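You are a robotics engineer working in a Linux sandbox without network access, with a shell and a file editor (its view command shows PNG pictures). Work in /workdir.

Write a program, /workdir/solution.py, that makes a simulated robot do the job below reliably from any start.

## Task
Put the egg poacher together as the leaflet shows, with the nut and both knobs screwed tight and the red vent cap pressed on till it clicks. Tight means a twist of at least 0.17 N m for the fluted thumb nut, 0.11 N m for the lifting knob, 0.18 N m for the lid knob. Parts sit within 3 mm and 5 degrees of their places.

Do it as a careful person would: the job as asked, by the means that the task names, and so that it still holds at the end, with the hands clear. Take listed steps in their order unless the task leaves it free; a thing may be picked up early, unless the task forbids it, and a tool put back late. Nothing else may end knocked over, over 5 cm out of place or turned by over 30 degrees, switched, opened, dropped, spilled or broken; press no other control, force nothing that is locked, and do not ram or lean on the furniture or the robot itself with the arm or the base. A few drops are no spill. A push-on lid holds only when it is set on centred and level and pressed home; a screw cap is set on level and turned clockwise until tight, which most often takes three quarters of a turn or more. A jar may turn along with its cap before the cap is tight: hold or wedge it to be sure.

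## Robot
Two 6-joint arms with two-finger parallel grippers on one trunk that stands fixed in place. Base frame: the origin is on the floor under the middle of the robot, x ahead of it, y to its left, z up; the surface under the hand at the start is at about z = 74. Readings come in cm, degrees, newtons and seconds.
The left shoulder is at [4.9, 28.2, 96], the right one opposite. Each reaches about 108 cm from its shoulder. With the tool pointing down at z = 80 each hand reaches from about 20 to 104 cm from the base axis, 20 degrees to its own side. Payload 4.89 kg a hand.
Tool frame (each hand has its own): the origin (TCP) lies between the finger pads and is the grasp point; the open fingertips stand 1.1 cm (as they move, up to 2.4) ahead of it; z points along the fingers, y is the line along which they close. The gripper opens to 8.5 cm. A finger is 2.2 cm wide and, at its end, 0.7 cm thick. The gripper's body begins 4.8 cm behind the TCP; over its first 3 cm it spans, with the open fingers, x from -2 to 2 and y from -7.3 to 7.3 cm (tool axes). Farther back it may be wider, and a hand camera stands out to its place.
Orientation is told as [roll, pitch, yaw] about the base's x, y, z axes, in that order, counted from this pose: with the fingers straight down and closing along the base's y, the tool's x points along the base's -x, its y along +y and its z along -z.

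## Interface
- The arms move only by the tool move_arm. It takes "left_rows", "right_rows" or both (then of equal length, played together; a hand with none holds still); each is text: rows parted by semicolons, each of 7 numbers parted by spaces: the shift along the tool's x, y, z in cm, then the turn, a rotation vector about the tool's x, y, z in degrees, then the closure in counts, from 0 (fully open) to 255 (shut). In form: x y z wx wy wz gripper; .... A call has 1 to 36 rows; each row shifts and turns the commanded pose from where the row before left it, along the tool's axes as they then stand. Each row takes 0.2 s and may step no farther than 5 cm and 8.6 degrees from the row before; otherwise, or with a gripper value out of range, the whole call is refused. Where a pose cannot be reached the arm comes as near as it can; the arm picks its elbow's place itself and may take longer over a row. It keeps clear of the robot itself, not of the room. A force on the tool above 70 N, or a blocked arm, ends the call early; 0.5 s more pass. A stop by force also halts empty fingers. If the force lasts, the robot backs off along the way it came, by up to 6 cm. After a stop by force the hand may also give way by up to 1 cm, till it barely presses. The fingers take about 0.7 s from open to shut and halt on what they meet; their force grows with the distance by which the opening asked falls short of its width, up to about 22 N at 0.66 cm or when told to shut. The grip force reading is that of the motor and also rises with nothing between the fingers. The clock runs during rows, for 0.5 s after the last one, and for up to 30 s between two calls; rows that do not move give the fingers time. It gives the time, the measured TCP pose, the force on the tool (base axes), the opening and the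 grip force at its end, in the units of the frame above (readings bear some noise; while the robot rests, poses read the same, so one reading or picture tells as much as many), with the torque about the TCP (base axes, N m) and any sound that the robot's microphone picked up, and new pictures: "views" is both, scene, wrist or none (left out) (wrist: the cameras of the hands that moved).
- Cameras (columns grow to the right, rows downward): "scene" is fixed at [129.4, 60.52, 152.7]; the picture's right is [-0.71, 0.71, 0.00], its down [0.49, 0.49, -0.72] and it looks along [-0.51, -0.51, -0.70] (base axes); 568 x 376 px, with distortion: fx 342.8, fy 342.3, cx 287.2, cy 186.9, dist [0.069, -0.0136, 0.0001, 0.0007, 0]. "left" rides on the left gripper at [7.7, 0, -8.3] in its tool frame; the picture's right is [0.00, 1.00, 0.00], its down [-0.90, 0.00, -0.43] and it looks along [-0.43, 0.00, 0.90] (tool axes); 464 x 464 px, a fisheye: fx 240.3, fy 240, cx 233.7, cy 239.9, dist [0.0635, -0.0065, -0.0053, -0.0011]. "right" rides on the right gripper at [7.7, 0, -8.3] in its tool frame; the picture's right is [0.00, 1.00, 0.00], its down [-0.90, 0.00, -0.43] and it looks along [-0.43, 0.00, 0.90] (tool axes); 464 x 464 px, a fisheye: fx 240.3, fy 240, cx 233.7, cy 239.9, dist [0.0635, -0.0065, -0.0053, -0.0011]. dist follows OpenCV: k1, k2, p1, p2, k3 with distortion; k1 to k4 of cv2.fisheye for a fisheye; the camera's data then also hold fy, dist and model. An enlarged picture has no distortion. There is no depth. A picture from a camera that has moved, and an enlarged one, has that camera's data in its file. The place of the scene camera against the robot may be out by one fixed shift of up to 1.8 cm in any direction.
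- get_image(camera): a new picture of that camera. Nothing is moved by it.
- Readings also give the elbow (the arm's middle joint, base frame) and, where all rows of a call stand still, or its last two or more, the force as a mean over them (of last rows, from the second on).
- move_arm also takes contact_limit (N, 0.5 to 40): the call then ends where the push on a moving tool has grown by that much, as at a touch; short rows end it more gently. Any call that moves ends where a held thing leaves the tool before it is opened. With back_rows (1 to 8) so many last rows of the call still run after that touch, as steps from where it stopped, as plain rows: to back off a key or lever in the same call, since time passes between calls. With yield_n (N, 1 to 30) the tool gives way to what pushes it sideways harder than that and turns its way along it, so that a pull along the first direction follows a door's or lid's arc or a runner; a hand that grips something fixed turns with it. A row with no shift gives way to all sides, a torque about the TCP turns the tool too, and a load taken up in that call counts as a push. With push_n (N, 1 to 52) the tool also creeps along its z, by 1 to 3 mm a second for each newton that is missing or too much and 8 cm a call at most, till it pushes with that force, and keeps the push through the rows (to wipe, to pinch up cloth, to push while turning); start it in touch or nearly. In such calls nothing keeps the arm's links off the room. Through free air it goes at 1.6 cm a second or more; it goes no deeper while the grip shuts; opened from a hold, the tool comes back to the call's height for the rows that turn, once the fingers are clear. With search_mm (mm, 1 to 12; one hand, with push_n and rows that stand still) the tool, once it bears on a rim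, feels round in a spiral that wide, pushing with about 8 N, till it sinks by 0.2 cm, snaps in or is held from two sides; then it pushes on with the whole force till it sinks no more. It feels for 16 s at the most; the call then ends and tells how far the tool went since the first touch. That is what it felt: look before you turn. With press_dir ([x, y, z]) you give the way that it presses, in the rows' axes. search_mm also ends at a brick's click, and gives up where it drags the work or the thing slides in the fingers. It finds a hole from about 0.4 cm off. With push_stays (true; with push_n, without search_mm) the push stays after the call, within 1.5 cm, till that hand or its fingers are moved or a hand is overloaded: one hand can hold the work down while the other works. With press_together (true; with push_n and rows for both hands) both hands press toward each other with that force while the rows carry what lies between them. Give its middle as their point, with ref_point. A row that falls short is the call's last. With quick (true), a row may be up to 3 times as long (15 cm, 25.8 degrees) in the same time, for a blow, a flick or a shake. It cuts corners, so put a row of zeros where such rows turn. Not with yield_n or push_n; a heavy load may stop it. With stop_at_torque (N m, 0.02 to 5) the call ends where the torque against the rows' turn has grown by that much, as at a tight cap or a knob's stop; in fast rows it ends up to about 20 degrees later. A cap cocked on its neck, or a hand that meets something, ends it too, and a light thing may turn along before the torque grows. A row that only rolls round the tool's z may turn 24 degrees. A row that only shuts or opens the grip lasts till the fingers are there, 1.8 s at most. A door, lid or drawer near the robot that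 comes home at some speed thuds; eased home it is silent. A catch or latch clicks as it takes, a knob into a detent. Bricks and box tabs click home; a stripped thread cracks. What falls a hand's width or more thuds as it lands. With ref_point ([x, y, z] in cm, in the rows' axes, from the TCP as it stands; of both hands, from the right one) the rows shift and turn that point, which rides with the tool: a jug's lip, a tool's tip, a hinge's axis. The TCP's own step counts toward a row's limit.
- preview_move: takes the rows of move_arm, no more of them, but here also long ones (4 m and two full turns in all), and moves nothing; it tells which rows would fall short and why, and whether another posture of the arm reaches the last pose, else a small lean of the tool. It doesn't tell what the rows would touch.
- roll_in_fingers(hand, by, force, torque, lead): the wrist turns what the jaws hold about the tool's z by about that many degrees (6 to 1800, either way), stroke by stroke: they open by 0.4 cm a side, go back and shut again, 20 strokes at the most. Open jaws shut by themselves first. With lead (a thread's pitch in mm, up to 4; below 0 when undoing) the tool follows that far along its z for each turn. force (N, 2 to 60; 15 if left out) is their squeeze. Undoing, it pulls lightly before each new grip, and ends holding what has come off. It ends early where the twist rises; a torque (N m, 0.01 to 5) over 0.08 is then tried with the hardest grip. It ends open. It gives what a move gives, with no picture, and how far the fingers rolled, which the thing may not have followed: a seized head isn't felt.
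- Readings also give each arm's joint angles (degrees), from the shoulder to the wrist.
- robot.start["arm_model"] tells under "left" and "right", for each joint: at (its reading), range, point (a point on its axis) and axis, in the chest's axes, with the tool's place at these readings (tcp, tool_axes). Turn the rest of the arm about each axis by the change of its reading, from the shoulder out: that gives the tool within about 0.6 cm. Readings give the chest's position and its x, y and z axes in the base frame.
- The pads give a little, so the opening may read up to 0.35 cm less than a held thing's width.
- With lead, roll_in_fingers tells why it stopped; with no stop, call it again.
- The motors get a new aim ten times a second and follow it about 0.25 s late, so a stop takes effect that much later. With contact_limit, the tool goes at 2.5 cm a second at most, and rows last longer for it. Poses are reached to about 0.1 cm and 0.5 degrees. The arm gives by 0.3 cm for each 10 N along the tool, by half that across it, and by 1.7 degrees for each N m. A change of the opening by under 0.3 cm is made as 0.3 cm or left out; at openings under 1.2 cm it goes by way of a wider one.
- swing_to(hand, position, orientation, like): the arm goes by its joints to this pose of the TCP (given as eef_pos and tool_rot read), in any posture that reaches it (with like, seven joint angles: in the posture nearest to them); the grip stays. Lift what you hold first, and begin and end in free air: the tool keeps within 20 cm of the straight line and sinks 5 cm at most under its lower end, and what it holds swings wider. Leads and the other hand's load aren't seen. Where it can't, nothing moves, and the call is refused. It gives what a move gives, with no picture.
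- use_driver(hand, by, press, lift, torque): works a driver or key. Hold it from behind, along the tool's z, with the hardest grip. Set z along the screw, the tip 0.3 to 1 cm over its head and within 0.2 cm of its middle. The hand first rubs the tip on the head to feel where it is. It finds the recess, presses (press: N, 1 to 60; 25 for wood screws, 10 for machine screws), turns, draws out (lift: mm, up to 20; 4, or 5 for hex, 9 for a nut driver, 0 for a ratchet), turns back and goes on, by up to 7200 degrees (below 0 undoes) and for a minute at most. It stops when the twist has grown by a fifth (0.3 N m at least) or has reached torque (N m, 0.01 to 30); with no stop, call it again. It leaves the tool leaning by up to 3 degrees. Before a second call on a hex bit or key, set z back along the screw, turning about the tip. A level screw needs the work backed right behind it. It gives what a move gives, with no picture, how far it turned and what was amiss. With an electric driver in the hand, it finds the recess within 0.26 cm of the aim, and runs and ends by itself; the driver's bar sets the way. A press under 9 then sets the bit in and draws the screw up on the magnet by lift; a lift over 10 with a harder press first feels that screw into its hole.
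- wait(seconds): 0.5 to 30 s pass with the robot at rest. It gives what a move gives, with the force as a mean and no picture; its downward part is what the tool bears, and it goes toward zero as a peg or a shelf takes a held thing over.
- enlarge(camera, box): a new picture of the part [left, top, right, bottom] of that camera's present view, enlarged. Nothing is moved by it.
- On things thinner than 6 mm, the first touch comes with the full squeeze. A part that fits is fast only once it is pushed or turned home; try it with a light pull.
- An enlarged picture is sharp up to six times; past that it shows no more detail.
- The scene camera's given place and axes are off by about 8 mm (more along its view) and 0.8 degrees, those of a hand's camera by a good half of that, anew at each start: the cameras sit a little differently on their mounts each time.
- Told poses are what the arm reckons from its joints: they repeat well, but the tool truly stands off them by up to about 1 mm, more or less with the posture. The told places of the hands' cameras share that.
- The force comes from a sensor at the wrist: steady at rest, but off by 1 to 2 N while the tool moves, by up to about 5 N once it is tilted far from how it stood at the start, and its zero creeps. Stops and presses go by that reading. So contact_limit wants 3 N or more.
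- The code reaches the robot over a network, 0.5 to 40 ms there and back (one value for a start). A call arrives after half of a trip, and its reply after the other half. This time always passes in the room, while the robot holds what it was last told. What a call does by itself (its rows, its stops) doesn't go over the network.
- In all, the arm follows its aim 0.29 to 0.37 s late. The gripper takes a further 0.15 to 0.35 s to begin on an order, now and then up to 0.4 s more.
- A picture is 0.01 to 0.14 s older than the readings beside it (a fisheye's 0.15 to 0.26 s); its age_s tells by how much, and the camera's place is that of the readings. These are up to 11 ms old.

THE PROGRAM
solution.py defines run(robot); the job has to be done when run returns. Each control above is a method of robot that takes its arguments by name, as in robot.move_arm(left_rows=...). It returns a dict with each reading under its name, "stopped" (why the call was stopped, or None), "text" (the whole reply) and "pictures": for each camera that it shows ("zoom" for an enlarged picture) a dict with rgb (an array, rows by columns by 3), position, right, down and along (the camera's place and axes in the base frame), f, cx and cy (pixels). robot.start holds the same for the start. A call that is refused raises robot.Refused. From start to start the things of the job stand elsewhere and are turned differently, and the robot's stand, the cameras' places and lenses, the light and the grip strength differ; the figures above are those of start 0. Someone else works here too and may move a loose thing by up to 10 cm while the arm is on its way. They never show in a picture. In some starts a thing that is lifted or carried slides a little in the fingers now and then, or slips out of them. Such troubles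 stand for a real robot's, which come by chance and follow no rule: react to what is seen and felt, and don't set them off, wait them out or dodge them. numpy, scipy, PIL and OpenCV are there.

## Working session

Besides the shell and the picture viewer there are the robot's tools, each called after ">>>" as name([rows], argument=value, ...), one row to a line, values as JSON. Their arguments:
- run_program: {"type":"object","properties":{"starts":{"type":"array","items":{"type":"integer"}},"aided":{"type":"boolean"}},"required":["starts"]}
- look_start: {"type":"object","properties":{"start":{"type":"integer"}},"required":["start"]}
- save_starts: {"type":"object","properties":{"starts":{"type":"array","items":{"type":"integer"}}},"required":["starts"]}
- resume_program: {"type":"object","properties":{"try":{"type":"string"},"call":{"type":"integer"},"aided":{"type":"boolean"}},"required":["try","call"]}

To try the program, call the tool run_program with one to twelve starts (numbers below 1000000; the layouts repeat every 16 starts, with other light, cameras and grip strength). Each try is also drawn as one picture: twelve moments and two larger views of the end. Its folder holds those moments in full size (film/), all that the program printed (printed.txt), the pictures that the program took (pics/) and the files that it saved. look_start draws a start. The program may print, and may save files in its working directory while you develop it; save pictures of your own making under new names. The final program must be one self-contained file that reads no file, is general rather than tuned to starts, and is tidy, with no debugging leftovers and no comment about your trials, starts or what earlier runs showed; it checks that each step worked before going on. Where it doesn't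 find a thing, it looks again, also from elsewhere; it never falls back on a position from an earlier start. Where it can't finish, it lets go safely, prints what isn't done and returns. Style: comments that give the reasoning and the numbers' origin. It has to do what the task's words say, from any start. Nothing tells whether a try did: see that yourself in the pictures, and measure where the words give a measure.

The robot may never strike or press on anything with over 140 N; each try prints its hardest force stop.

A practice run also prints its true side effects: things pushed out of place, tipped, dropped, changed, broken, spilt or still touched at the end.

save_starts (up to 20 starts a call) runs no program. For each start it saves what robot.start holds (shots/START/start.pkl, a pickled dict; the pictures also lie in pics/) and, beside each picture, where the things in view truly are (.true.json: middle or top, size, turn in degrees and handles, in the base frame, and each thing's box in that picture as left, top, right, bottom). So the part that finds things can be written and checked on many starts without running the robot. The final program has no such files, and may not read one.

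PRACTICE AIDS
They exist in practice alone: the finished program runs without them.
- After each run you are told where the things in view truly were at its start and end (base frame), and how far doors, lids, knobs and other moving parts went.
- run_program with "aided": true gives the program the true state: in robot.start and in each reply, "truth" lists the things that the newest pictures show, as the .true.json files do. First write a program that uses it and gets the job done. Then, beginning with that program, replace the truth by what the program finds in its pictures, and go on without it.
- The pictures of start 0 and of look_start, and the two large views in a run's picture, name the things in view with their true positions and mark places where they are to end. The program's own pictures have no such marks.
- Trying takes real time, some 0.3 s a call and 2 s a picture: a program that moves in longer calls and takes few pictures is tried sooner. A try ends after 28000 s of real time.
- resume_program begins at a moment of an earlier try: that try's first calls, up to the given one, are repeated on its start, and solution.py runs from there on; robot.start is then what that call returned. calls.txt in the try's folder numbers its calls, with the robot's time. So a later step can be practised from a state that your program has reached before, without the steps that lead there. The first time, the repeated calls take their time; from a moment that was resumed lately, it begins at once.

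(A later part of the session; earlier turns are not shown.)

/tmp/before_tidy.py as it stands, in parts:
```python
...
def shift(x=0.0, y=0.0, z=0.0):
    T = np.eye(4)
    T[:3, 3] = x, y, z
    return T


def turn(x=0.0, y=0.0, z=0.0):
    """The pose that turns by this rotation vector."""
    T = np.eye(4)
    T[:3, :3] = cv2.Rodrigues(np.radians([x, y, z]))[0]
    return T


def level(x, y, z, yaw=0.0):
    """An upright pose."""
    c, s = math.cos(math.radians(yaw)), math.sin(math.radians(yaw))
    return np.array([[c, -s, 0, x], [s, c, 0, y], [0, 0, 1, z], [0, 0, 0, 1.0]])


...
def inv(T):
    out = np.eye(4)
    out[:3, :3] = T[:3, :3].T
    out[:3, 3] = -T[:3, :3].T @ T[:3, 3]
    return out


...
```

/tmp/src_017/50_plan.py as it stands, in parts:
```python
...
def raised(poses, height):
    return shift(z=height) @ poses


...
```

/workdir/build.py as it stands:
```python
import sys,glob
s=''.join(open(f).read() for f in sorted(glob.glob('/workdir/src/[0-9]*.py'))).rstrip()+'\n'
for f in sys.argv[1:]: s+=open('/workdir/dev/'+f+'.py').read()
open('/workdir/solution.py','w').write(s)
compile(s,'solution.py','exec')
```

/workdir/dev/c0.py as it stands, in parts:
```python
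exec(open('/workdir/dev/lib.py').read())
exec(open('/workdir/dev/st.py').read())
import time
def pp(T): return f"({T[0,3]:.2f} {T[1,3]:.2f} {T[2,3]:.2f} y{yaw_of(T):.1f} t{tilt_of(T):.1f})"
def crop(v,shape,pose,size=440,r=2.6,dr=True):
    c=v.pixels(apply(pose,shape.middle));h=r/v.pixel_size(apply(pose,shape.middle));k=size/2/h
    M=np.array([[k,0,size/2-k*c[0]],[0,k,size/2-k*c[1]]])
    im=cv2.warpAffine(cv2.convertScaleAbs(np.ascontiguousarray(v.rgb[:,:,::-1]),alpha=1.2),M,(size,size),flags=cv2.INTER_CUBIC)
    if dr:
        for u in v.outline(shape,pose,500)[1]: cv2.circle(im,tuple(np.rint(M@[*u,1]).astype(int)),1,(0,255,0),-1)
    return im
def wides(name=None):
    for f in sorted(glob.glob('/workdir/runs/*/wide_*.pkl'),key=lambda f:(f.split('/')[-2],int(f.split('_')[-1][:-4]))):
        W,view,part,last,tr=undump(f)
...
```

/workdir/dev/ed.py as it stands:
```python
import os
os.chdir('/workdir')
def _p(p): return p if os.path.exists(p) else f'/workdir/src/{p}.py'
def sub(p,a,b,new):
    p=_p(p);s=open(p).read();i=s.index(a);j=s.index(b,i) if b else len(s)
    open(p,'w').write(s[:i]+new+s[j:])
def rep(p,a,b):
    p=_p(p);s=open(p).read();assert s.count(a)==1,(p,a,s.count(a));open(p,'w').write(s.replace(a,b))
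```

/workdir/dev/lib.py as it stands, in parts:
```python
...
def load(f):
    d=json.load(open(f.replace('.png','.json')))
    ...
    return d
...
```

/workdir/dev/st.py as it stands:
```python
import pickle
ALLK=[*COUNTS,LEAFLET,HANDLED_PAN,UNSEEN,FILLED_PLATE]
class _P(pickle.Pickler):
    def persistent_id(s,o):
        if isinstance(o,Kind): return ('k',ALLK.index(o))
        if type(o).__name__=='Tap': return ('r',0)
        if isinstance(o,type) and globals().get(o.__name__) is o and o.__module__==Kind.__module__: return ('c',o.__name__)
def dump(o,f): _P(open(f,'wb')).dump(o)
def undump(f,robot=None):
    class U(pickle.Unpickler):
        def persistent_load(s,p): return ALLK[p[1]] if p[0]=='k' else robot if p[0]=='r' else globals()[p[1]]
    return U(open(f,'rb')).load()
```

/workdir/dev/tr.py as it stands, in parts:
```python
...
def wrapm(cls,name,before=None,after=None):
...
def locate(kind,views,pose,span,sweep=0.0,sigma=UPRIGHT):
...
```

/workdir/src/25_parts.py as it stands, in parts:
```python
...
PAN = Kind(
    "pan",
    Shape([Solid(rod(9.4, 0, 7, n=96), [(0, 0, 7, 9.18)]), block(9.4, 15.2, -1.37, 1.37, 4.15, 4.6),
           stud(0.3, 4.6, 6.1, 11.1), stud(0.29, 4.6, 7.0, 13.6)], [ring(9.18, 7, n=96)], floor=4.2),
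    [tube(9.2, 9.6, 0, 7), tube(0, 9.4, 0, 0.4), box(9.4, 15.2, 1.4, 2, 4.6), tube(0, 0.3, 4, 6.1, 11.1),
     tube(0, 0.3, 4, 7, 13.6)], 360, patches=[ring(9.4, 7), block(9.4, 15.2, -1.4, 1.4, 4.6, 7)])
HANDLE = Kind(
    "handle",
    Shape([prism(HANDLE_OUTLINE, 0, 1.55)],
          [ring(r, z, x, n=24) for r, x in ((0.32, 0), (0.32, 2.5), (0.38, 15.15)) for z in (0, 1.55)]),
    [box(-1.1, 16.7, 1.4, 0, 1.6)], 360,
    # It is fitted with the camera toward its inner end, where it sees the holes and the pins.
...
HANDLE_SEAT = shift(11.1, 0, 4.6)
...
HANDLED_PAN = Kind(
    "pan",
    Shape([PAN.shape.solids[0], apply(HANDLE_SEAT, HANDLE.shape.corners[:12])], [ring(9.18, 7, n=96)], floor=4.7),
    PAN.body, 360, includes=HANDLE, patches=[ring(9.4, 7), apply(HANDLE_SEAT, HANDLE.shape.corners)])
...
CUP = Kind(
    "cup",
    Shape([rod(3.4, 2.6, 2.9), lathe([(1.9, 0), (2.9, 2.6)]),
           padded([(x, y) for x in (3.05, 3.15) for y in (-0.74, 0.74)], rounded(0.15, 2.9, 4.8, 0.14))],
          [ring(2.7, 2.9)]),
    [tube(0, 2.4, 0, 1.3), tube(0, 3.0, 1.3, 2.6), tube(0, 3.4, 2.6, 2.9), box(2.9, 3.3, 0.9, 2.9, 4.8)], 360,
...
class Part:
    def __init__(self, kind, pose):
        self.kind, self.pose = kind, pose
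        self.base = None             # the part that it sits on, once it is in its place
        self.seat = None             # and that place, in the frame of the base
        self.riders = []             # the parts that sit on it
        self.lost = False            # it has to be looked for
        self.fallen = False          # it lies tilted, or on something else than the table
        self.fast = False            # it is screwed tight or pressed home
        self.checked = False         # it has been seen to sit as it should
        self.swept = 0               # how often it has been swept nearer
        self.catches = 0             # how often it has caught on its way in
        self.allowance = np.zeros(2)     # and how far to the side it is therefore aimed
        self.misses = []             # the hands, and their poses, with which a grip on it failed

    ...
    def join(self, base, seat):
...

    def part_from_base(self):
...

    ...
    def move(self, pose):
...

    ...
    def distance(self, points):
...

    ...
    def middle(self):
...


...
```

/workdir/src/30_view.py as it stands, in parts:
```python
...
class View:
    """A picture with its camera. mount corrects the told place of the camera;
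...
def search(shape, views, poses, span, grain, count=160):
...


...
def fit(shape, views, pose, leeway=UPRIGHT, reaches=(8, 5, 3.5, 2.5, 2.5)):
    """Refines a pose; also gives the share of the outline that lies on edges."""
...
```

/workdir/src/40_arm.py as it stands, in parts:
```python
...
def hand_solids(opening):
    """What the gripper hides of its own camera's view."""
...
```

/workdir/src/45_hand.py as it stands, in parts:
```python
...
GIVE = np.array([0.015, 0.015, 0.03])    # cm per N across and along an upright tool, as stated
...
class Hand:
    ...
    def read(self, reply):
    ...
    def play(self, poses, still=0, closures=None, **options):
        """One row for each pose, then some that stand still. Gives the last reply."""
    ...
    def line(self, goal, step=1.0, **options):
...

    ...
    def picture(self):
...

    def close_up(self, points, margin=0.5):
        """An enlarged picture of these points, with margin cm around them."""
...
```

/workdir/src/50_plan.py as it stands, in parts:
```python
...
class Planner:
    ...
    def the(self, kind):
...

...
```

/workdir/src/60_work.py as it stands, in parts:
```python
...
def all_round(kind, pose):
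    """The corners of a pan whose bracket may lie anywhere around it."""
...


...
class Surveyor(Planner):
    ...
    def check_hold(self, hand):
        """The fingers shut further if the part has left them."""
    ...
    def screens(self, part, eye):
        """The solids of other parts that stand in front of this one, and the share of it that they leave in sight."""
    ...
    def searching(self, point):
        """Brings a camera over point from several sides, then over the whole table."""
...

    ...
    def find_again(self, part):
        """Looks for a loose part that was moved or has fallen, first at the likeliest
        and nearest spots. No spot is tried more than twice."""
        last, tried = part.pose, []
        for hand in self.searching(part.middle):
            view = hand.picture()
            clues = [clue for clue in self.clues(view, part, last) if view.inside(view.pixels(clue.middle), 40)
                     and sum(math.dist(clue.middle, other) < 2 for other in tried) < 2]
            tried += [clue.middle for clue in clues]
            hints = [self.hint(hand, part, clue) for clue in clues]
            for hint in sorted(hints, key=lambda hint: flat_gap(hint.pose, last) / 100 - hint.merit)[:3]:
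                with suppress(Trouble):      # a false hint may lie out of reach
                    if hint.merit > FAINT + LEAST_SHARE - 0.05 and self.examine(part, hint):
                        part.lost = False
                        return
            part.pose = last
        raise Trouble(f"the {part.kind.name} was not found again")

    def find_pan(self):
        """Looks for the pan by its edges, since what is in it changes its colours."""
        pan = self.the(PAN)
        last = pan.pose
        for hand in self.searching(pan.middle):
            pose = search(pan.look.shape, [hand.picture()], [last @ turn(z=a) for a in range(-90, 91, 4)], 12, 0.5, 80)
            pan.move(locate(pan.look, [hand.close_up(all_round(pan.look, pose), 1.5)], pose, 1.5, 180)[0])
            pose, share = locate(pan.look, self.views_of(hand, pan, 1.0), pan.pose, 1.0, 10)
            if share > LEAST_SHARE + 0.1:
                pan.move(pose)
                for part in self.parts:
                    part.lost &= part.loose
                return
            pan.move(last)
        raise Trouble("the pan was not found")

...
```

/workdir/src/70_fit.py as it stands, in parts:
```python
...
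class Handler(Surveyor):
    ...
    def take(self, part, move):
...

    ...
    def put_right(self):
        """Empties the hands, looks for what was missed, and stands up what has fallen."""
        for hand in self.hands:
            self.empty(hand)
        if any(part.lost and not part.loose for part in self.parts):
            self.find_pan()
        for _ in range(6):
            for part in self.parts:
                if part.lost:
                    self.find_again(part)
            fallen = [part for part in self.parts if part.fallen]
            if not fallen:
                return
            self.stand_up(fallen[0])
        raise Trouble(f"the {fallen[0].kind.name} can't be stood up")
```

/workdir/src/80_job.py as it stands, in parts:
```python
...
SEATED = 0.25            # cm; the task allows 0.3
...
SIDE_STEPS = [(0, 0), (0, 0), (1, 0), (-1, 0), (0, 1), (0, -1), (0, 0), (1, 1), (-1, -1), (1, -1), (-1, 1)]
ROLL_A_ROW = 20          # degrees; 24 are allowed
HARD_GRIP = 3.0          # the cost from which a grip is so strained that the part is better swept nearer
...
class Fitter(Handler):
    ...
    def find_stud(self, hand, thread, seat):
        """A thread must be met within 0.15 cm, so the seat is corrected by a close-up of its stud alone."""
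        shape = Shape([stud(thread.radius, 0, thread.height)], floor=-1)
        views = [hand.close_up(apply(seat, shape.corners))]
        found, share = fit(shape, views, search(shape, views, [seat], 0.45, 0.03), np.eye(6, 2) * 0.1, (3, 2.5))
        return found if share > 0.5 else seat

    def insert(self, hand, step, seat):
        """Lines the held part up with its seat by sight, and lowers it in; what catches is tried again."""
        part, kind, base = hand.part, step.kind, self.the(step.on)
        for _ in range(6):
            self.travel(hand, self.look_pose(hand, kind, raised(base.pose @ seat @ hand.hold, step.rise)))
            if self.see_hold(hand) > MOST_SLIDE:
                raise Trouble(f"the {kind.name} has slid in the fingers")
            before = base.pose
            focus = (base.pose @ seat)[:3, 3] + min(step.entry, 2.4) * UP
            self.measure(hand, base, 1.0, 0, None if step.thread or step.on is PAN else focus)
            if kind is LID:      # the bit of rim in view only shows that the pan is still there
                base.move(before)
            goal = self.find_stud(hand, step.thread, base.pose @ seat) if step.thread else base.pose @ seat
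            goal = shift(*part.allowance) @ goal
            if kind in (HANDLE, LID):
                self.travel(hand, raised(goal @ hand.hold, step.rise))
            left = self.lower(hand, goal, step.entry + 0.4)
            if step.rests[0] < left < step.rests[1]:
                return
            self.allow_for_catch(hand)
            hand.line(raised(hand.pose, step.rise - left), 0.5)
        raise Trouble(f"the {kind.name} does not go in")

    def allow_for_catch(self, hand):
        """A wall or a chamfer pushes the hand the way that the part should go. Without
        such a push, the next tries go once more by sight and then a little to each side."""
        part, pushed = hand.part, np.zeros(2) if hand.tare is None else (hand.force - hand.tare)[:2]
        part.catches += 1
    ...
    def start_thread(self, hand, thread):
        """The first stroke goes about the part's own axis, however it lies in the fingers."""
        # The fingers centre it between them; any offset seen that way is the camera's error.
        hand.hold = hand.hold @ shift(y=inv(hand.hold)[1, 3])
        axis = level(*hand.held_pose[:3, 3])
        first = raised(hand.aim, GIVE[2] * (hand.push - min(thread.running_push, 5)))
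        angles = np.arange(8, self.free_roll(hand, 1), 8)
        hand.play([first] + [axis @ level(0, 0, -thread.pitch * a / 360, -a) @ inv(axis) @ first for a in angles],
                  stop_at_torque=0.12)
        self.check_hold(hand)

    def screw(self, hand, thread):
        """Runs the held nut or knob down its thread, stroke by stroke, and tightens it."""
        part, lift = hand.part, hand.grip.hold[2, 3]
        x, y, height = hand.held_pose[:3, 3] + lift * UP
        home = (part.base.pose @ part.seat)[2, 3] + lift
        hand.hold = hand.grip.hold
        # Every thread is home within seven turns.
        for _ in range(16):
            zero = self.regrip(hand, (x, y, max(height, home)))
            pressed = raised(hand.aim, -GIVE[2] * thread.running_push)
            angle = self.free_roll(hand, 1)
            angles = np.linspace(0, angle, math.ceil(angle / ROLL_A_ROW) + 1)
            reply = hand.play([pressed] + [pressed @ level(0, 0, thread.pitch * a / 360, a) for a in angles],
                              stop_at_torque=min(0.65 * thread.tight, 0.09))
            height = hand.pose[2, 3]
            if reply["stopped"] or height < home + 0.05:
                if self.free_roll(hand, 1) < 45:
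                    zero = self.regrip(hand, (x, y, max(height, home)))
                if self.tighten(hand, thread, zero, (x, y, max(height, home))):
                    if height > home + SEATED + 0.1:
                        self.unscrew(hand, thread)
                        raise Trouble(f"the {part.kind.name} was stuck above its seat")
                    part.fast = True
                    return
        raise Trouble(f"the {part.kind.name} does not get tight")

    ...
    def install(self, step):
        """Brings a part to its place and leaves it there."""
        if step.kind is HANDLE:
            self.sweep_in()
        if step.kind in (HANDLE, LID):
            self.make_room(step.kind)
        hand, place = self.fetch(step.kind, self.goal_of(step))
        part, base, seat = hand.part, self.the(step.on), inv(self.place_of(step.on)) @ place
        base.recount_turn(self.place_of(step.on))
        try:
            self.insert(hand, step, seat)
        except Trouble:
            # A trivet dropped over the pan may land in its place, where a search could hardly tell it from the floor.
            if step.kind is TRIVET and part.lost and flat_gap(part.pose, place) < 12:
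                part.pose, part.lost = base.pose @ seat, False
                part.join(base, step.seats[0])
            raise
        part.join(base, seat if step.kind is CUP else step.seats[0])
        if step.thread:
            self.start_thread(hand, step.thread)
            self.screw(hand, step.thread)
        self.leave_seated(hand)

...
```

```bash
cd /workdir; cat > dev/e3.py <<'E'
exec(open('/workdir/dev/c0.py').read())
W=undump('/workdir/runs/047_start113/state_166.pkl');h=W.hands[0];pan=W.the(PAN);hd=W.the(HANDLE)
P='/workdir/runs/046_start113/pics/%s.png'
true=level(69.8,4.8,pan.pose[2,3],103)@shift(-2.8)
def V(n):
    v=View(load(P%n),h.mount);T=v.told@inv(h.camera);v.blinds=[(s,T) for s in hand_solids(8.5)];return v
def err(p): return f'{pp(p)} stud off {((p-true)@[13.6,0,0,1])[:2].round(2)}'
ims=[]
for w,c,a,b in (('2595_left','2596_zoom','2597_zoom','2598_zoom'),('2600_left','2601_zoom','2602_zoom','2603_zoom')):
  for look in (PAN,HANDLED_PAN):
    last=level(70.3,2.1,pan.pose[2,3],91)
    pose = search(look.shape, [V(w)], [last @ turn(z=a) for a in range(-90, 91, 4)], 12, 0.5, 80)
    print(w,look is PAN,'coarse',err(pose))
    pose,sh=locate(look,[V(c)],pose,1.5,180);print('   mid',err(pose),sh)
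    pan.move(pose);hd.pose=pose@HANDLE_SEAT
    vs=[V(a),V(b)]
    p2,sh=locate(look,vs,pose,1.0,10);print('   fine own',err(p2),sh)
    for v in vs: v.blinds+=W.screens(pan,v.pose[:3,3])[0]
    p2,sh=locate(PAN,vs,pose,1.0,10);print('   fine PAN',err(p2),sh)
  ims+=[cv2.resize(V(n).rgb[:,:,::-1],(400,400)) for n in (w,c,a,b)]
cv2.imwrite('/workdir/pics/m.png',np.vstack([np.hstack(ims[k:k+4]) for k in (0,4)]))
E
python3 dev/e3.py
```

```text
2595_left True coarse (70.30 2.10 73.98 y149.0 t0.0) stud off [-8.73 -6.22]
   mid (70.34 2.10 73.98 y99.5 t0.0) stud off [0.72 0.19] 0.7464268207550049
   fine own (70.38 2.07 73.98 y99.5 t0.0) stud off [0.76 0.16] 0.5573410987854004
   fine PAN (70.38 2.07 73.98 y99.1 t0.0) stud off [0.86 0.17] 0.6287603974342346
2595_left False coarse (69.80 2.10 73.98 y101.0 t0.0) stud off [-0.17  0.13]
   mid (70.34 2.10 73.98 y102.6 t0.0) stud off [0.01 0.06] 0.8212050199508667
   fine own (70.38 2.07 73.98 y102.4 t0.0) stud off [0.08 0.03] 0.7136713266372681
   fine PAN (70.38 2.07 73.98 y102.4 t0.0) stud off [0.08 0.03] 0.7007243633270264
2600_left True coarse (69.80 2.10 73.98 y1.0 t0.0) stud off [ 16.03 -12.99]
   mid (69.78 2.22 73.98 y100.1 t0.0) stud off [0.03 0.28] 0.47777777910232544
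   fine own (69.91 2.06 73.98 y100.5 t0.0) stud off [0.06 0.11] 0.35170346382376433
   fine PAN (70.16 2.27 73.98 y101.8 t0.0) stud off [0.01 0.26] 0.5969973236137296
2600_left False coarse (69.80 2.10 73.98 y1.0 t0.0) stud off [ 16.03 -12.99]
   mid (70.11 2.42 73.98 y102.1 t0.0) stud off [-0.11  0.39] 0.9898989796638489
   fine own (70.10 2.24 73.98 y101.7 t0.0) stud off [-0.02  0.24] 0.5319165188567083
   fine PAN (70.27 2.28 73.98 y103.0 t0.0) stud off [-0.16  0.21] 0.631099604162169
```

View /workdir/pics/m.png

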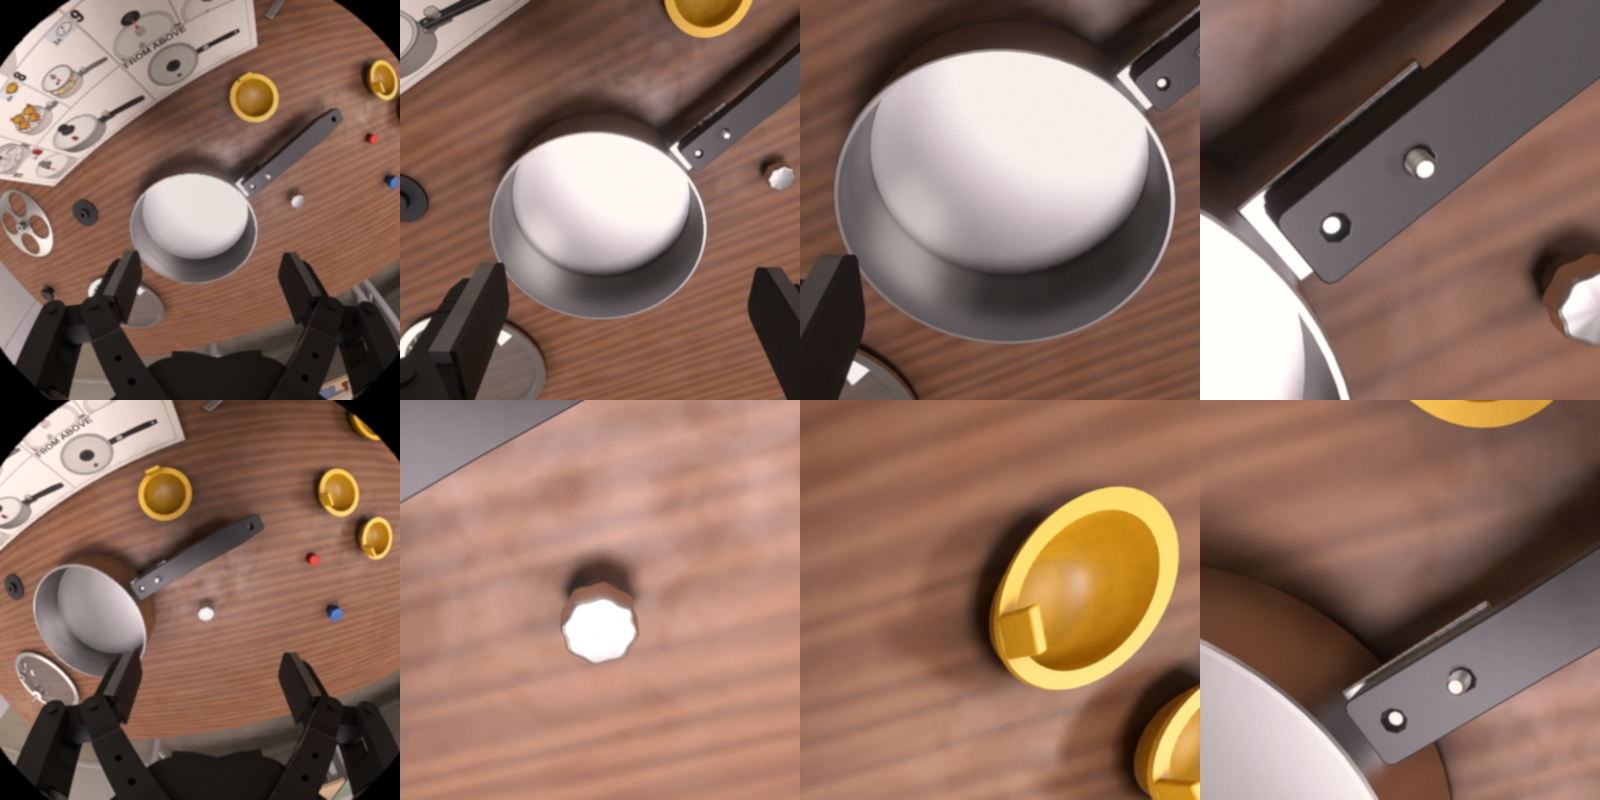

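```bash
cd /workdir; cp -r src src_bak_ctx15; cat > /tmp/p.py <<'E'
exec(open('/workdir/dev/ed.py').read())
rep('80_job','''        found, share = fit(shape, views, search(shape, views, [seat], 0.45, 0.03), np.eye(6, 2) * 0.1, (3, 2.5))
        return found if share > 0.5 else seat
''','''        for span in (0.45, 1.0):     # the wider the search, the more other edges may pass for the stud
            found, share = fit(shape, views, search(shape, views, [seat], span, 0.03), np.eye(6, 2) * 0.1, (3, 2.5))
            if share > 0.5:
                return found
        return seat
''')
rep('80_job','''            if step.rests[0] < left < step.rests[1]:
                return
            self.allow_for_catch(hand)
            hand.line(raised(hand.pose, step.rise - left), 0.5)
        raise''','''            if step.rests[0] < left < step.rests[1]:
                part.join(base, seat if kind is CUP else step.seats[0])
                if not step.thread or self.start_thread(hand, step.thread):
                    return
                part.part_from_base()
                hand.tare = None
            self.allow_for_catch(hand)
            hand.line(raised(hand.pose, step.rise - left), 0.5)
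        self.the(PAN).lost = True        # it may have been turned, which hardly shows from so near
        raise''')
rep('80_job','''        """The first stroke goes about the part's own axis, however it lies in the fingers."""
''','''        """Makes the first stroke about the part's own axis, however it lies in the fingers, and gives
        whether the thread has taken. If not, the part would fall off as soon as the fingers open."""
''')
rep('80_job','''                  stop_at_torque=0.12)
        self.check_hold(hand)
''','''                  stop_at_torque=0.12)
        hand.part.turns, down = 0, hand.aim
        # A light pull then meets at least the 3.5 N that trivet and plate weigh; a free hand reads up to 1.1 N.
        hand.play([raised(down, GIVE[2] * (hand.push + 7))], still=4)
        self.check_hold(hand)
        taken = hand.push < -2.2
        if taken:
            hand.play([down], still=1)
        return taken
''')
rep('80_job','''            height = hand.pose[2, 3]
            if reply''','''            height = hand.pose[2, 3]
            part.turns += angle / 360 * (not reply["stopped"])
            if reply''')
rep('80_job','''                    if height > home + SEATED + 0.1:
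''','''                    # The hand's height alone may mislead, since the pads creep up on the part.
                    if part.turns < LEAST_TURNS and height > home + SEATED + 0.1:
''')
rep('80_job','''ROLL_A_ROW = 20 ''','''LEAST_TURNS = 2          # half of what the shortest thread takes
ROLL_A_ROW = 20 ''')
rep('80_job','''        part.join(base, seat if step.kind is CUP else step.seats[0])
        if step.thread:
            self.start_thread(hand, step.thread)
''','''        if step.thread:
''')
rep('25_parts','''        self.fast = False            #''','''        self.turns = 0               # how far it has run down its thread
        self.fast = False            #''')
rep('60_work','''        last = pan.pose
        for hand in self.searching(pan.middle):
            pose = search(pan.look.shape, [hand.picture()], [last @ turn(z=a) for a in range(-90, 91, 4)], 12, 0.5, 80)
            pan.move(locate(pan.look, [hand.close_up(all_round(pan.look, pose), 1.5)], pose, 1.5, 180)[0])
''','''        last, look = pan.pose, HANDLED_PAN if pan.riders else PAN      # even a loose handle shows the turn best
        for hand in self.searching(pan.middle):
            pose = search(look.shape, [hand.picture()], [last @ turn(z=a) for a in range(-90, 91, 4)], 12, 0.5, 80)
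            pan.move(locate(look, [hand.close_up(all_round(look, pose), 1.5)], pose, 1.5, 180)[0])
''')
rep('70_fit','''        if any(part.lost and not part.loose for part in self.parts):
            self.find_pan()
        for _ in range(6):
''','''        for _ in range(6):
            if any(part.lost and not part.loose for part in self.parts):
                self.find_pan()
''')
rep('70_fit','''        part.lost = False
        self.take(part, move)
''','''        part.lost = False
        # Beside the pan the fingers may push it along, which takes less force than they can feel.
        self.the(PAN).lost = self.the(PAN).distance(part.middle[None])[0] < 5
        self.take(part, move)
''')
E
python3 /tmp/p.py; cat >> dev/tr.py <<'E'
wrapm(Fitter,'start_thread',after=lambda W,r,h,t:f'STARTED {r}')
E
sed -n 1,394p src/50_plan.py
```

```text
# ----------------------------------------------------------------------------
# Planning: which hand takes a part with which grip, and by which way it goes
# ----------------------------------------------------------------------------

LEAST_ROOM = 0.12        # a grip may come this near to other things
TIP_ROOM = 0.08          # its fingertips this near to the table
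WAY_ROOM = 1.5           # and an arm on its way this near
CRUISE = 7.5             # the hand crosses the table above any part that may have been moved there
BACK_OFF = 5.0           # the hand looks, and comes in, from this far behind a grip

SWEEP_GAP = 1.0          # the handle comes down this far from a part that it is to push

# goal is the pose in which the move leaves the part; draw is a shift along the table before it is lifted.
Move = namedtuple("Move", "cost hand grip goal draw", defaults=[None])
# A part is wanted in one of poses, held by one of grips; it comes there straight
# from the matching one of entries. With spins the wrist then has to screw it.
Goal = namedtuple("Goal", "poses entries grips spins costs", defaults=[False, 0.0])


def place_balls(poses, balls):
    return np.einsum("mij,kj->mki", poses[:, :3, :3], balls[:, :3]) + poses[:, None, :3, 3]


def tips_height(tools, widths):
    """The height of the lowest corner of the fingertips, shut on these widths."""
    tips = np.array([(1.1, width / 2 + 0.7, tip_ahead(width)) for width in widths])
    return tools[:, 2, 3] + tools[:, 2, 2] * tips[:, 2] - (abs(tools[:, 2, :2]) * tips[:, :2]).sum(1)


def tiltings(kind, grip, tilt):
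    """The turns from upright that give a held part this tilt. A pinched part is turned about the line
    between the pads. The handle, held by its faces, can only be rolled half way off its side, before
    a finger meets the table; but from 58 degrees of tilt it falls flat by itself."""
    closing = grip.hold[:3, 1]
    if abs(closing[2]) < 0.3:
        return [turn(*(t * closing)) for t in {tilt, -tilt}]
    askew = math.degrees(math.atan(closing[1] / closing[2]))
    return [turn(x=t + askew) for t in (tilt, -tilt) if kind is HANDLE and tilt >= 45]


class Planner:
    """Knows the table's height, the parts and the hands."""

    def __init__(self, hands, table):
        self.hands, self.table = hands, table
        self.parts = []
        self.bare = None             # a polygon that is known to be table top
        self.blocked = []            # outlines on it where something unknown was felt
        self.random = np.random.default_rng(0)

    def the(self, kind):
        return next(part for part in self.parts if part.kind is kind)

    def supposing(self, parts):
        """A planner for a table with these parts on it."""
        other = copy.copy(self)
        other.parts = parts
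        return other

    def room(self, points, radii, skip=()):
        """For each row of balls, the least room to the parts."""
        least = np.full(len(points), 9.0)
        radii = np.broadcast_to(radii, points.shape[:2])
        for part in self.parts:
            if part not in skip:
                far = np.linalg.norm(points - part.middle, axis=2) - radii
                rows, cols = np.nonzero(far < 1.5 * part.kind.shape.radius + 3)
                np.minimum.at(least, rows, part.distance(points[rows, cols]) - radii[rows, cols])
        return least

    def arm_room(self, hand, q, opening, skip=(), load=None):
        """The least room of arm, gripper and load (balls in the tool's frame)."""
        poses, gripper = hand.arm.poses(q), hand_balls(round(opening, 1))
        links, radii = hand.arm.balls(q)
        balls = gripper if load is None else np.vstack([gripper, load])
        points, radii = np.concatenate([links, place_balls(poses, balls)], 1), np.r_[radii, balls[:, 3]]
        least = self.room(points, radii, skip)
        # Grips bring the pads close to the table on purpose; the rest keeps off it.
        height = points[..., 2] - radii - self.table
        height[:, links.shape[1]:links.shape[1] + PAD_BALLS + 20] += 1.0
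        return np.minimum(least, height.min(1))

    def pose_costs(self, hand, poses, opening, skip=(), load=None):
        """Low where the hand has room and reach to spare; infinite where it can't be."""
        q, ok = hand.arm.solve(poses)
        costs = np.full(len(poses), np.inf)
        if ok.any():
            room = self.arm_room(hand, q[ok], opening, skip, load)
            elbow, roll = np.degrees(q[ok, 2]), abs(np.degrees(q[ok, 5]))
            strain = np.maximum(25 - elbow, 0) / 15 + np.maximum(roll - 140, 0) / 25 + roll / 400
            costs[ok] = np.where(room < LEAST_ROOM, np.inf, 2 * np.maximum(1.2 - room, 0) ** 2 + strain)
        return costs

    def column_costs(self, hand, part, grips, tools, backs):
        """The cost of gripping or releasing at tools, coming from backs."""
        costs = np.zeros(len(grips))
        for opening in {g.opening for g in grips}:
            rows = np.array([g.opening == opening for g in grips])
            for share in (0.0, 1.0, 0.5):
                rows &= np.isfinite(costs)
                poses = tools[rows] + share * (backs[rows] - tools[rows])
                costs[rows] = np.maximum(costs[rows], self.pose_costs(hand, poses, opening, [part]))
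        return costs

    def table_costs(self, hand, part, poses, grips):
        """The cost of each grip on the part as it lies at poses."""
        holds = np.array([g.hold for g in grips])
        poses = np.broadcast_to(poses, holds.shape)
        tools = poses @ holds
        backs = tools @ shift(z=-BACK_OFF)
        costs = self.column_costs(hand, part, grips, tools, backs)
        # The corners of the shut fingertips must clear the table,
        costs[tips_height(tools, [g.width for g in grips]) < self.table + TIP_ROOM] = np.inf
        # the camera and the gripper's body the part itself,
        rows, bulk = np.isfinite(costs), hand_balls(FULL_OPENING)[-4:]
        own = distance_to(part.kind.body, np.eye(4), place_balls(holds[rows], bulk)) - bulk[:, 3]
        costs[rows] += np.where(own.min(1, initial=9) < 0.3, np.inf, 0)
        # and the part, as it is lifted, the things around it, unless it lies against them already.
        for share in (0.0, 0.3, 0.65, 1.0):
            rows = np.isfinite(costs)
            lifted = poses[rows] + share * (backs[rows] - tools[rows])
            room = self.room(place_balls(lifted, part.kind.balls), part.kind.balls[:, 3], [part])
            if not share:
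                least = np.full(len(grips), np.nan)
                least[rows] = np.minimum(room - 0.3, 0)
            else:
                costs[rows] += np.where(room < least[rows], np.inf, 0.3 * np.maximum(0.8 - room, 0))
        # After a miss, a grip of another kind is tried.
        for missed_by, tool in part.misses:
            alike = (abs(tools - tool)[:, :3] < [0.4, 0.4, 0.4, 1.5]).all((1, 2))
            costs += 1.5 * (missed_by is hand) * alike
        return costs + [g.cost for g in grips]

    def goal_costs(self, hand, part, grip, goal):
        """The cost of putting the part into each of the goal's poses."""
        tools = goal.poses @ grip.hold
        costs = goal.costs + self.column_costs(hand, part, [grip] * len(tools), tools, goal.entries @ grip.hold)
        if goal.spins:       # the wrist will turn clockwise from here, by strokes
            for angle in (40, 80, 120):
                rows = np.isfinite(costs)
                costs[rows] += 0.2 * self.pose_costs(hand, tools[rows] @ turn(z=angle), grip.opening, [part])
        return costs

    def direct(self, part, pose, goal, hands=None):
        """The best way to take the part from pose straight to its place, or None."""
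        best, grips = Move(np.inf, None, None, None), goal.grips
        for hand in hands or self.hands:
            costs = self.table_costs(hand, part, pose, grips)
            for k in np.argsort(costs):
                if costs[k] + np.min(goal.costs) >= best.cost:
                    break
                after = self.goal_costs(hand, part, grips[k], goal)
                if costs[k] + after.min() < best.cost:
                    best = Move(costs[k] + after.min(), hand, grips[k], goal.poses[after.argmin()])
        return best if best.hand else None

    def ease(self, part):
        """The cost of the best grip on a part where it lies."""
        return min(self.table_costs(hand, part, part.pose, part.kind.grips).min() for hand in self.hands)

    def free_places(self, part, pose):
        """Spots for the part on known table top; for each the poses in twelve turns, and their room."""
        low, cell = self.bare.min(0) - 12, 0.5

        def cells(points):
            return np.rint((points[..., :2] - low) / cell).astype(np.int32)

        ground = np.zeros(cells(self.bare.max(0) + 12)[::-1], np.uint8)
        cv2.fillConvexPoly(ground, cells(self.bare), 1)
        inside = cv2.distanceTransform(ground, cv2.DIST_L2, 5) * cell
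        ground[:] = 1
        taken = [apply(other.pose, other.kind.shape.corners) for other in self.parts if other is not part]
        # The handle will stand out over the table and shut in what lies below it.
        taken.append(apply(self.the(PAN).pose @ HANDLE_SEAT, block(-2, 19, -4, 4, 0, 0)))
        for corners in self.blocked + taken:
            cv2.fillConvexPoly(ground, cv2.convexHull(cells(corners)), 0)
        apart = cv2.distanceTransform(ground, cv2.DIST_L2, 5) * cell
        spots = np.argwhere(inside[::6, ::6] > 2)[:, ::-1] * 6 * cell + low
        centred = shift(*-part.kind.shape.middle[:2])
        turns = np.array([level(0, 0, 0, yaw_of(pose) + a) @ centred for a in range(0, 360, 30)])
        balls = part.kind.balls
        col, row = np.moveaxis(cells(place_balls(turns, balls)[None, ..., :2] + spots[:, None, None]), -1, 0)
        rooms = np.where(inside[row, col].min(2) > 0, (apart[row, col] - balls[:, 3]).min(2), 0)
        return [(spot, shift(*spot, self.table) @ turns, room) for spot, room in zip(spots, rooms) if room.max() > 1.5]

    def set_downs(self, part, pose, places):
        """For each place in turn, the ways to move the part there from pose, the best first."""
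        takes = []
        for hand in self.hands:
            costs = self.table_costs(hand, part, pose, part.kind.grips)
            takes += [(costs[k], hand, part.kind.grips[k]) for k in np.argsort(costs)[:4] if np.isfinite(costs[k])]
        turned = np.minimum(np.arange(12), 12 - np.arange(12)) / 20
        for _, poses, rooms in places if takes else []:
            free, moves = rooms > 1.5, []
            for cost, hand, grip in takes:
                costs = cost + turned[free] + self.table_costs(hand, part, poses[free], [grip] * free.sum())
                costs += np.maximum(4 - rooms[free], 0) / 3
                moves += [Move(c, hand, grip, p) for c, p in zip(costs, poses[free]) if c < np.inf]
            yield sorted(moves, key=lambda move: move.cost)

    def fitters(self, part, goal):
        """The hands that could put the part in its place at all."""
        grips = sorted(goal.grips, key=lambda g: g.cost)
        return [hand for hand in self.hands if any(self.goal_costs(hand, part, g, goal).min() < np.inf for g in grips)]

    def detour(self, part, pose, goal, depth=2):
        """The first move of a way that sets the part down and takes it anew:
        from far off it is fetched with leaning fingers, or passed between hands."""
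        hands = self.fitters(part, goal)
        here = apply(pose, part.kind.shape.middle)[:2]

        def dislike(place):
            spot, _, rooms = place
            stretch = {hand: math.dist(spot, hand.arm.shoulder[:2]) for hand in self.hands}
            # Upright fingers reach 90 cm from a shoulder; 80 leaves the elbow high.
            return (math.dist(spot, here) + 4 * max(min(stretch[hand] for hand in hands) - 80, 0)
                    + (len(hands) == 1) * max(max(stretch.values()) - 85, 0) + 5 * max(4 - rooms.max(), 0))

        if not hands:
            return None
        found, halfway = [], []
        for moves in self.set_downs(part, pose, sorted(self.free_places(part, pose), key=dislike)[:60]):
            halfway += moves[:1]
            for move in moves[:5]:
                then = self.direct(part, move.goal, goal, hands)
                if then:
                    found.append(move._replace(cost=move.cost + then.cost))
                    break
            if len(found) >= 5:
                break
        if not found and depth > 1:
            for move in sorted(halfway, key=lambda move: move.cost)[:6]:
                then = self.detour(part, move.goal, goal, depth - 1)
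                if then:
                    return move._replace(cost=move.cost + then.cost + 2)
        return min(found, key=lambda move: move.cost, default=None)

    def takes(self, part):
        """The grips that can be had on a fallen part, as moves without a goal; the best come first."""
        grips = list(part.kind.grips) if tilt_of(part.pose) < 45 else EDGEWISE_GRIPS * (part.kind is HANDLE)
        grips += fallen_grips(part.kind, part.pose) if part.kind.girth else []
        moves = [Move(cost, hand, grip, None) for hand in self.hands if grips
                 for cost, grip in zip(self.table_costs(hand, part, part.pose, grips), grips) if cost < np.inf]
        return sorted(moves or self.draws(part, grips), key=lambda move: move.cost)

    def draws(self, part, grips):
        """The shortest moves that draw a part out from under something, such as the pan's bracket."""
        def within_reach(hand, pose, grips):
            tools = np.array([pose @ grip.hold for grip in grips]).reshape(-1, 4, 4)
            costs = self.column_costs(hand, part, grips, tools, tools @ shift(z=-BACK_OFF))
            return [grip for grip, cost in zip(grips, costs) if cost < np.inf]

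        balls, moves = part.kind.balls, []
        first = {hand: within_reach(hand, part.pose, grips) for hand in self.hands}
        for length in (3, 6, 9):
            for heading, hand in itertools.product(range(0, 360, 30), self.hands):
                path = np.array([shift(*far * turn(z=heading)[:3, 0]) for far in np.linspace(0, length, 7)])
                room = self.room(place_balls(path @ part.pose, balls), balls[:, 3], [part])
                free = first[hand] if room.min() > min(room[0] - 0.1, 0.1) else []
                for step in path[2::2]:
                    free = within_reach(hand, step @ part.pose, free)
                costs = self.table_costs(hand, part, path[-1] @ part.pose, free) if free else []
                moves += [Move(cost, hand, grip, None, path[-1]) for cost, grip in zip(costs, free) if cost < np.inf]
            if moves:
                break
        return moves

    def stand(self, part, takes):
        """The best way to set a part down near by with one of these grips, and as nearly
        upright as the hand can lean. What can't be stood up at once is laid with its
        top toward the robot, from where the next grip can do more."""
        places, around = self.free_places(part, part.pose), {}
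        for hand in {move.hand for move in takes}:
            dislikes = [math.dist(spot, part.middle[:2]) / 20 + max(math.dist(spot, hand.arm.shoulder[:2]) - 78, 0) / 4
                        + max(4 - rooms.max(), 0) / 3 for spot, _, rooms in places]
            around[hand] = [(pose, dislikes[k] + max(3 - room, 0) / 3) for k in np.argsort(dislikes)[:30]
                            for pose, room in zip(*places[k][1:]) if room > 1.5]
        for tilt in (0, 10, 25, 45, 70, 90, 120, None):
            if tilt is None:     # as it lies
                turns = [(move, shift(*-part.pose[:3, 3]) @ part.pose) for move in takes]
            else:
                turns = [(move, T) for move in takes for T in tiltings(part.kind, move.grip, tilt)]
            # The gripper's body meets the table when the fingers lean by 70 degrees.
            turns = [(move, part.kind.shape.resting(T, 0)) for move, T in turns
                     if tilt_of(T @ move.grip.hold) > 110 and around[move.hand]]
            unlike, found = {}, []
            for move, T in turns:
                tool = T @ move.grip.hold
                if tips_height(tool[None], [move.grip.width])[0] > TIP_ROOM:
                    unlike.setdefault((move.hand, *tool[2, :3].round(2)), (move, T))
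            for move, T in list(unlike.values())[:16]:
                poses, costs = map(np.array, zip(*around[move.hand]))
                poses = poses @ T
                outward = (poses[:, :2, 2] * (poses[:, :2, 3] - move.hand.arm.shoulder[:2])).sum(1) / 80
                costs += move.cost + outward + self.table_costs(move.hand, part, poses, [move.grip] * len(poses))
                found += [move._replace(cost=costs.min(), goal=poses[costs.argmin()])] * bool(costs.min() < np.inf)
            if found:
                return min(found, key=lambda move: move.cost)
        raise Trouble(f"no way was found to move the {part.kind.name}")

    def ease_alone(self, part, pose):
        """How easy a grip would be at pose with the other loose parts out of the way."""
        moved = Part(part.kind, pose)
        return self.supposing([moved] + [other for other in self.parts if not other.loose]).ease(moved)

    def sweeps(self, part):
        """The strokes with the handle that would push a part to where it is easier to grip, as a
        goal: they begin at its poses and end at its entries, and cost what the grip then would."""
        handle, ease = self.the(HANDLE), self.ease_alone(part, part.pose)
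        # The handle pushes with a side, 3 cm from either end, or less surely with an end.
        faces = [(turn(z=90 * side) @ shift(-x, 1.3 * side), 0) for side in (1, -1) for x in (2.0, 13.5)]
        faces += [(shift(-16.7), 0.7), (turn(z=180) @ shift(1.1), 0.7)]
        strokes = []
        for heading, length in itertools.product(range(0, 360, 15), (6, 8.5, 11)):
            way = level(*part.pose[:3, 3], heading)
            path = np.array([shift(*(far * way[:3, 0])) for far in np.linspace(0, length, 7)])
            moved = shift(*(length - SWEEP_GAP) * way[:3, 0]) @ part.pose
            room = self.room(place_balls(path[2:] @ part.pose, part.kind.balls), part.kind.balls[:, 3], [part, handle])
            if room.min() < 0.3 or cv2.pointPolygonTest(self.bare.astype(np.float32), moved[:2, 3], False) < 0:
                continue
            then = self.ease_alone(part, moved)
            for face, cost in faces if then < ease - 0.5 else []:
                poses = path @ way @ shift(-part.kind.shape.radius - SWEEP_GAP) @ face
                if self.room(place_balls(poses, HANDLE.balls), HANDLE.balls[:, 3], [part, handle]).min() > 0.3:
                    strokes.append((poses[0], poses[-1], then + cost))
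        if strokes:
            starts, ends, costs = map(np.array, zip(*strokes))
            goal = Goal(starts, ends, [g for g in HANDLE.grips if abs(g.hold[2, 1]) < 0.01], costs=costs)
            if self.direct(handle, handle.pose, goal) or self.detour(handle, handle.pose, goal):
                return goal
        return None

    def lifted_posture(self, hand, pose, height):
        """The posture that far above pose, drawn in toward the shoulder as need be."""
        inward = np.r_[hand.arm.shoulder[:2] - pose[:2, 3], 0]
        poses = np.array([shift(*(inward * k / np.linalg.norm(inward) + height * UP)) @ pose for k in range(0, 16)])
        q, _ = hand.arm.solve(poses)
        return q[np.argmax(q[:, 2] > math.radians(14))]

    def way(self, hand, start, goal, opening, skip=(), load=None):
        """Poses from start to goal. The arm goes by its joints, which keeps it
        within reach, and as low as the things on the table allow."""
        ends, _ = hand.arm.solve(np.array([start, goal]))
        other = next(other for other in self.hands if other is not hand)
        (theirs, radii), bulk = other.arm.balls(other.posture), hand_balls(FULL_OPENING)[-4:]
        theirs = np.vstack([theirs, apply(other.pose, bulk[:, :3]), other.pose[:3, 3]])
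        radii = np.r_[radii, bulk[:, 3], 7]      # the last ball holds the open fingers

        def room(q):
            least = self.arm_room(hand, q, opening, skip, load)
            ours, our_radii = hand.arm.balls(q)
            ours = np.concatenate([ours, hand.arm.poses(q)[:, None, :3, 3]], 1)
            apart = np.linalg.norm(ours[:, :, None] - theirs, axis=3) - np.r_[our_radii, 10][:, None] - radii
            return np.minimum(least, apart.min((1, 2)))

        def through(vias):
            knots = np.array([ends[0], *vias, ends[1]])
            poses = hand.arm.poses(knots)
            steps = [math.ceil(max(gap(a, b)[0] / 1.2, np.degrees(abs(qb - qa)).max() / 4, 1))
                     for a, b, qa, qb in zip(poses, poses[1:], knots, knots[1:])]
            return np.vstack([knots[:1]] + [np.linspace(a, b, n + 1)[1:] for a, b, n in zip(knots, knots[1:], steps)])

        def candidates():
            yield []
            for up, down in sorted(itertools.product((0, 3, 7, 12, 18, 26, 34), repeat=2), key=sum)[1:]:
                yield [self.lifted_posture(hand, start, up), self.lifted_posture(hand, goal, down)]
            for _ in range(250):
                vias = [self.lifted_posture(hand, shift(*self.random.normal(0, 7, 2)) @ pose,
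                                            self.random.uniform(0, 30)) for pose in (start, goal)]
                for via in vias:
                    via[3:5] *= self.random.random()
                    via[5] = ends[0, 5] + (ends[1, 5] - ends[0, 5]) * self.random.random()
                yield vias

        def height(poses):
            balls = np.vstack([hand_balls(round(opening, 1))] + [load] * (load is not None))
            return (place_balls(poses, balls)[..., 2] - balls[:, 3]).min(1) - self.table

        at_ends, end_heights = room(ends) - 0.1, height(np.array([start, goal])) - 0.3
        for tried, vias in enumerate(candidates()):
            q = through(vias)
            poses = hand.arm.poses(q)
            # Near a low or cramped end, what is asked for grows from what that end has.
            from_ends = [np.linalg.norm(poses[:, :3, 3] - pose[:3, 3], axis=1) for pose in (start, goal)]
            cruise = np.minimum(CRUISE, np.min([h + 0.4 * d for h, d in zip(end_heights, from_ends)], 0))
            if tried < 100 and (height(poses) < cruise).any():
                continue
            needed = np.min([a + 0.15 * np.maximum(d - 2, 0) for a, d in zip(at_ends, from_ends)], 0)
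            needed = np.minimum(needed, WAY_ROOM)
            if (room(q[::4]) >= needed[::4]).all() and (room(q) >= needed).all():
                return poses
        return None
```

```bash
cd /workdir; for f in runs/0[2-4]*/log.txt; do awk -v f=$f '/^STEP/{s=$2" "$3} /^FIND PAN/{if(s!="")print f, s}' $f; done | sort | uniq -c; cat dev/xa.py dev/x6.py; ls dev/x*; grep -n "^STEP" runs/044_start95/log.txt; ls runs/044_start95/*.pkl | tr '\n' ' '
```

```text
      1 runs/026_start37/log.txt 0 handle
      1 runs/027_start50/log.txt 0 handle

ATTEMPTS=7

del STEPS[6:]
dev/x1.py
dev/x2.py
dev/x3.py
dev/x4.py
dev/x5.py
dev/x6.py
dev/x7.py
dev/x8.py
dev/x9.py
dev/xa.py
dev/xl.py
153:STEP 0 handle call 114 t 171.0
216:STEP 1 nut call 152 t 264.4
329:STEP 2 trivet call 236 t 443.3
383:STEP 3 plate call 269 t 501.4
422:STEP 4 lifting knob call 291 t 543.8
554:STEP 5 cup call 392 t 740.4
594:STEP 6 cup call 415 t 788.0
634:STEP 7 cup call 438 t 840.4
698:STEP 8 cup call 475 t 914.8
761:STEP 9 lid call 511 t 983.5
795:STEP 10 finger guard call 532 t 1030.3
829:STEP 11 lid knob call 551 t 1063.4
918:STEP 12 vent cap call 615 t 1202.1
runs/044_start95/state_114.pkl runs/044_start95/state_148.pkl runs/044_start95/state_152.pkl runs/044_start95/state_232.pkl runs/044_start95/state_236.pkl runs/044_start95/state_252.pkl runs/044_start95/state_269.pkl runs/044_start95/state_286.pkl runs/044_start95/state_291.pkl runs/044_start95/state_373.pkl runs/044_start95/state_392.pkl runs/044_start95/state_410.pkl runs/044_start95/state_415.pkl runs/044_start95/state_433.pkl runs/044_start95/state_438.pkl runs/044_start95/state_470.pkl runs/044_start95/state_475.pkl runs/044_start95/state_506.pkl runs/044_start95/state_511.pkl runs/044_start95/state_530.pkl runs/044_start95/state_532.pkl runs/044_start95/state_548.pkl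 runs/044_start95/state_551.pkl runs/044_start95/state_600.pkl runs/044_start95/state_615.pkl runs/044_start95/state_633.pkl 
```

```bash
cd /workdir; cat > dev/xp.py <<'E'

def _asm(W):
    pan=W.the(PAN);true=pan.pose;kept={p:p.pose for p in W.parts}
    for d in [(0,0,0),(2,1,13),(-1,3,-25),(-4,-4,6),(0.5,0,-4)]:
        pan.move(shift(d[0],d[1])@true@turn(z=d[2]));t=TAP.t
        try: W.find_pan();print(d,p6(inv(true)@pan.pose),round(TAP.t-t))
        except Trouble as e: print(d,e)
        for p in kept: p.pose=kept[p]
Fitter.assemble=_asm
E
python3 build.py hook st tr xp; echo 044_start95/state_511.pkl > dev/resume.txt
```

```text
(no output)
```

>>> resume_program(try="044_start95", call=511)

```text
start 95: the program ran to its end; ended at 1007 s after 26 calls; force stops 0; side effects: none; picture: runs/059_start95/film.png
truly, at the start (base frame, cm): poacher pan middle [79.0, -2.2, 77.5], turned 90.0 degrees; pan handle middle [97.0, -4.9, 74.8], turned -102.0 degrees; three-armed trivet middle [53.1, 40.7, 76.9], turned -118.0 degrees; cup plate middle [53.3, -35.4, 74.9], turned 2.0 degrees; poaching cup middle [66.9, 7.6, 76.4], turned 164.0 degrees; poaching cup middle [101.5, 14.1, 76.4], turned 81.0 degrees; poaching cup middle [78.8, 29.5, 76.4], turned 118.0 degrees; poaching cup middle [97.5, 26.0, 76.4], turned 115.0 degrees; poacher lid middle [92.7, -29.8, 77.4], turned -170.0 degrees; finger guard middle [71.7, -27.0, 74.6], turned 128.0 degrees; fluted thumb nut middle [99.5, 42.8, 75.2], turned 20.0 degrees; lifting knob middle [72.6, 37.5, 75.2], turned -145.0 degrees; lid knob middle [69.9, -42.3, 75.5], turned -144.0 degrees; vent cap middle [82.8, 21.7, 74.8], turned -8.0 degrees; leaflet middle [50.7, -1.4, 87.3], turned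 90.0 degrees
truly, at the end (base frame, cm): poacher pan middle [79.0, -2.2, 77.5], turned 89.0 degrees; pan handle middle [79.2, 13.9, 79.4], turned 89.0 degrees; cup plate middle [78.9, -5.0, 78.6], turned -1.0 degrees; poaching cup middle [82.6, -1.3, 77.8], turned 45.0 degrees; poaching cup middle [75.3, -1.3, 77.8], turned 136.0 degrees; poaching cup middle [75.2, -8.6, 77.8], turned -138.0 degrees; poaching cup middle [82.7, -8.8, 77.8], turned -45.0 degrees; poacher lid middle [92.7, -29.8, 77.4], turned -170.0 degrees; finger guard middle [71.7, -27.0, 74.6], turned 128.0 degrees; fluted thumb nut middle [79.1, 8.6, 81.4], turned 4.0 degrees; lifting knob middle [78.9, -5.0, 80.8], turned -121.0 degrees; lid knob middle [69.9, -42.3, 75.5], turned -144.0 degrees; vent cap middle [82.8, 21.7, 74.8], turned -8.0 degrees
(0, 0, 0) [0.05 -0.01 0.00 0.00 0.00 -0.06] 986
(2, 1, 13) [0.03 -0.02 0.00 0.00 0.00 -0.04] 3
(-1, 3, -25) [0.04 -0.03 0.00 0.00 0.00 -0.02] 3
(-4, -4, 6) [0.00 -0.05 0.00 0.00 0.00 0.01] 4
(0.5, 0, -4) [0.03 -0.08 0.00 0.00 0.00 -0.01] 4
assembled
```

```bash
cd /workdir; echo 044_start95/state_615.pkl > dev/resume.txt
```

```text
(no output)
```

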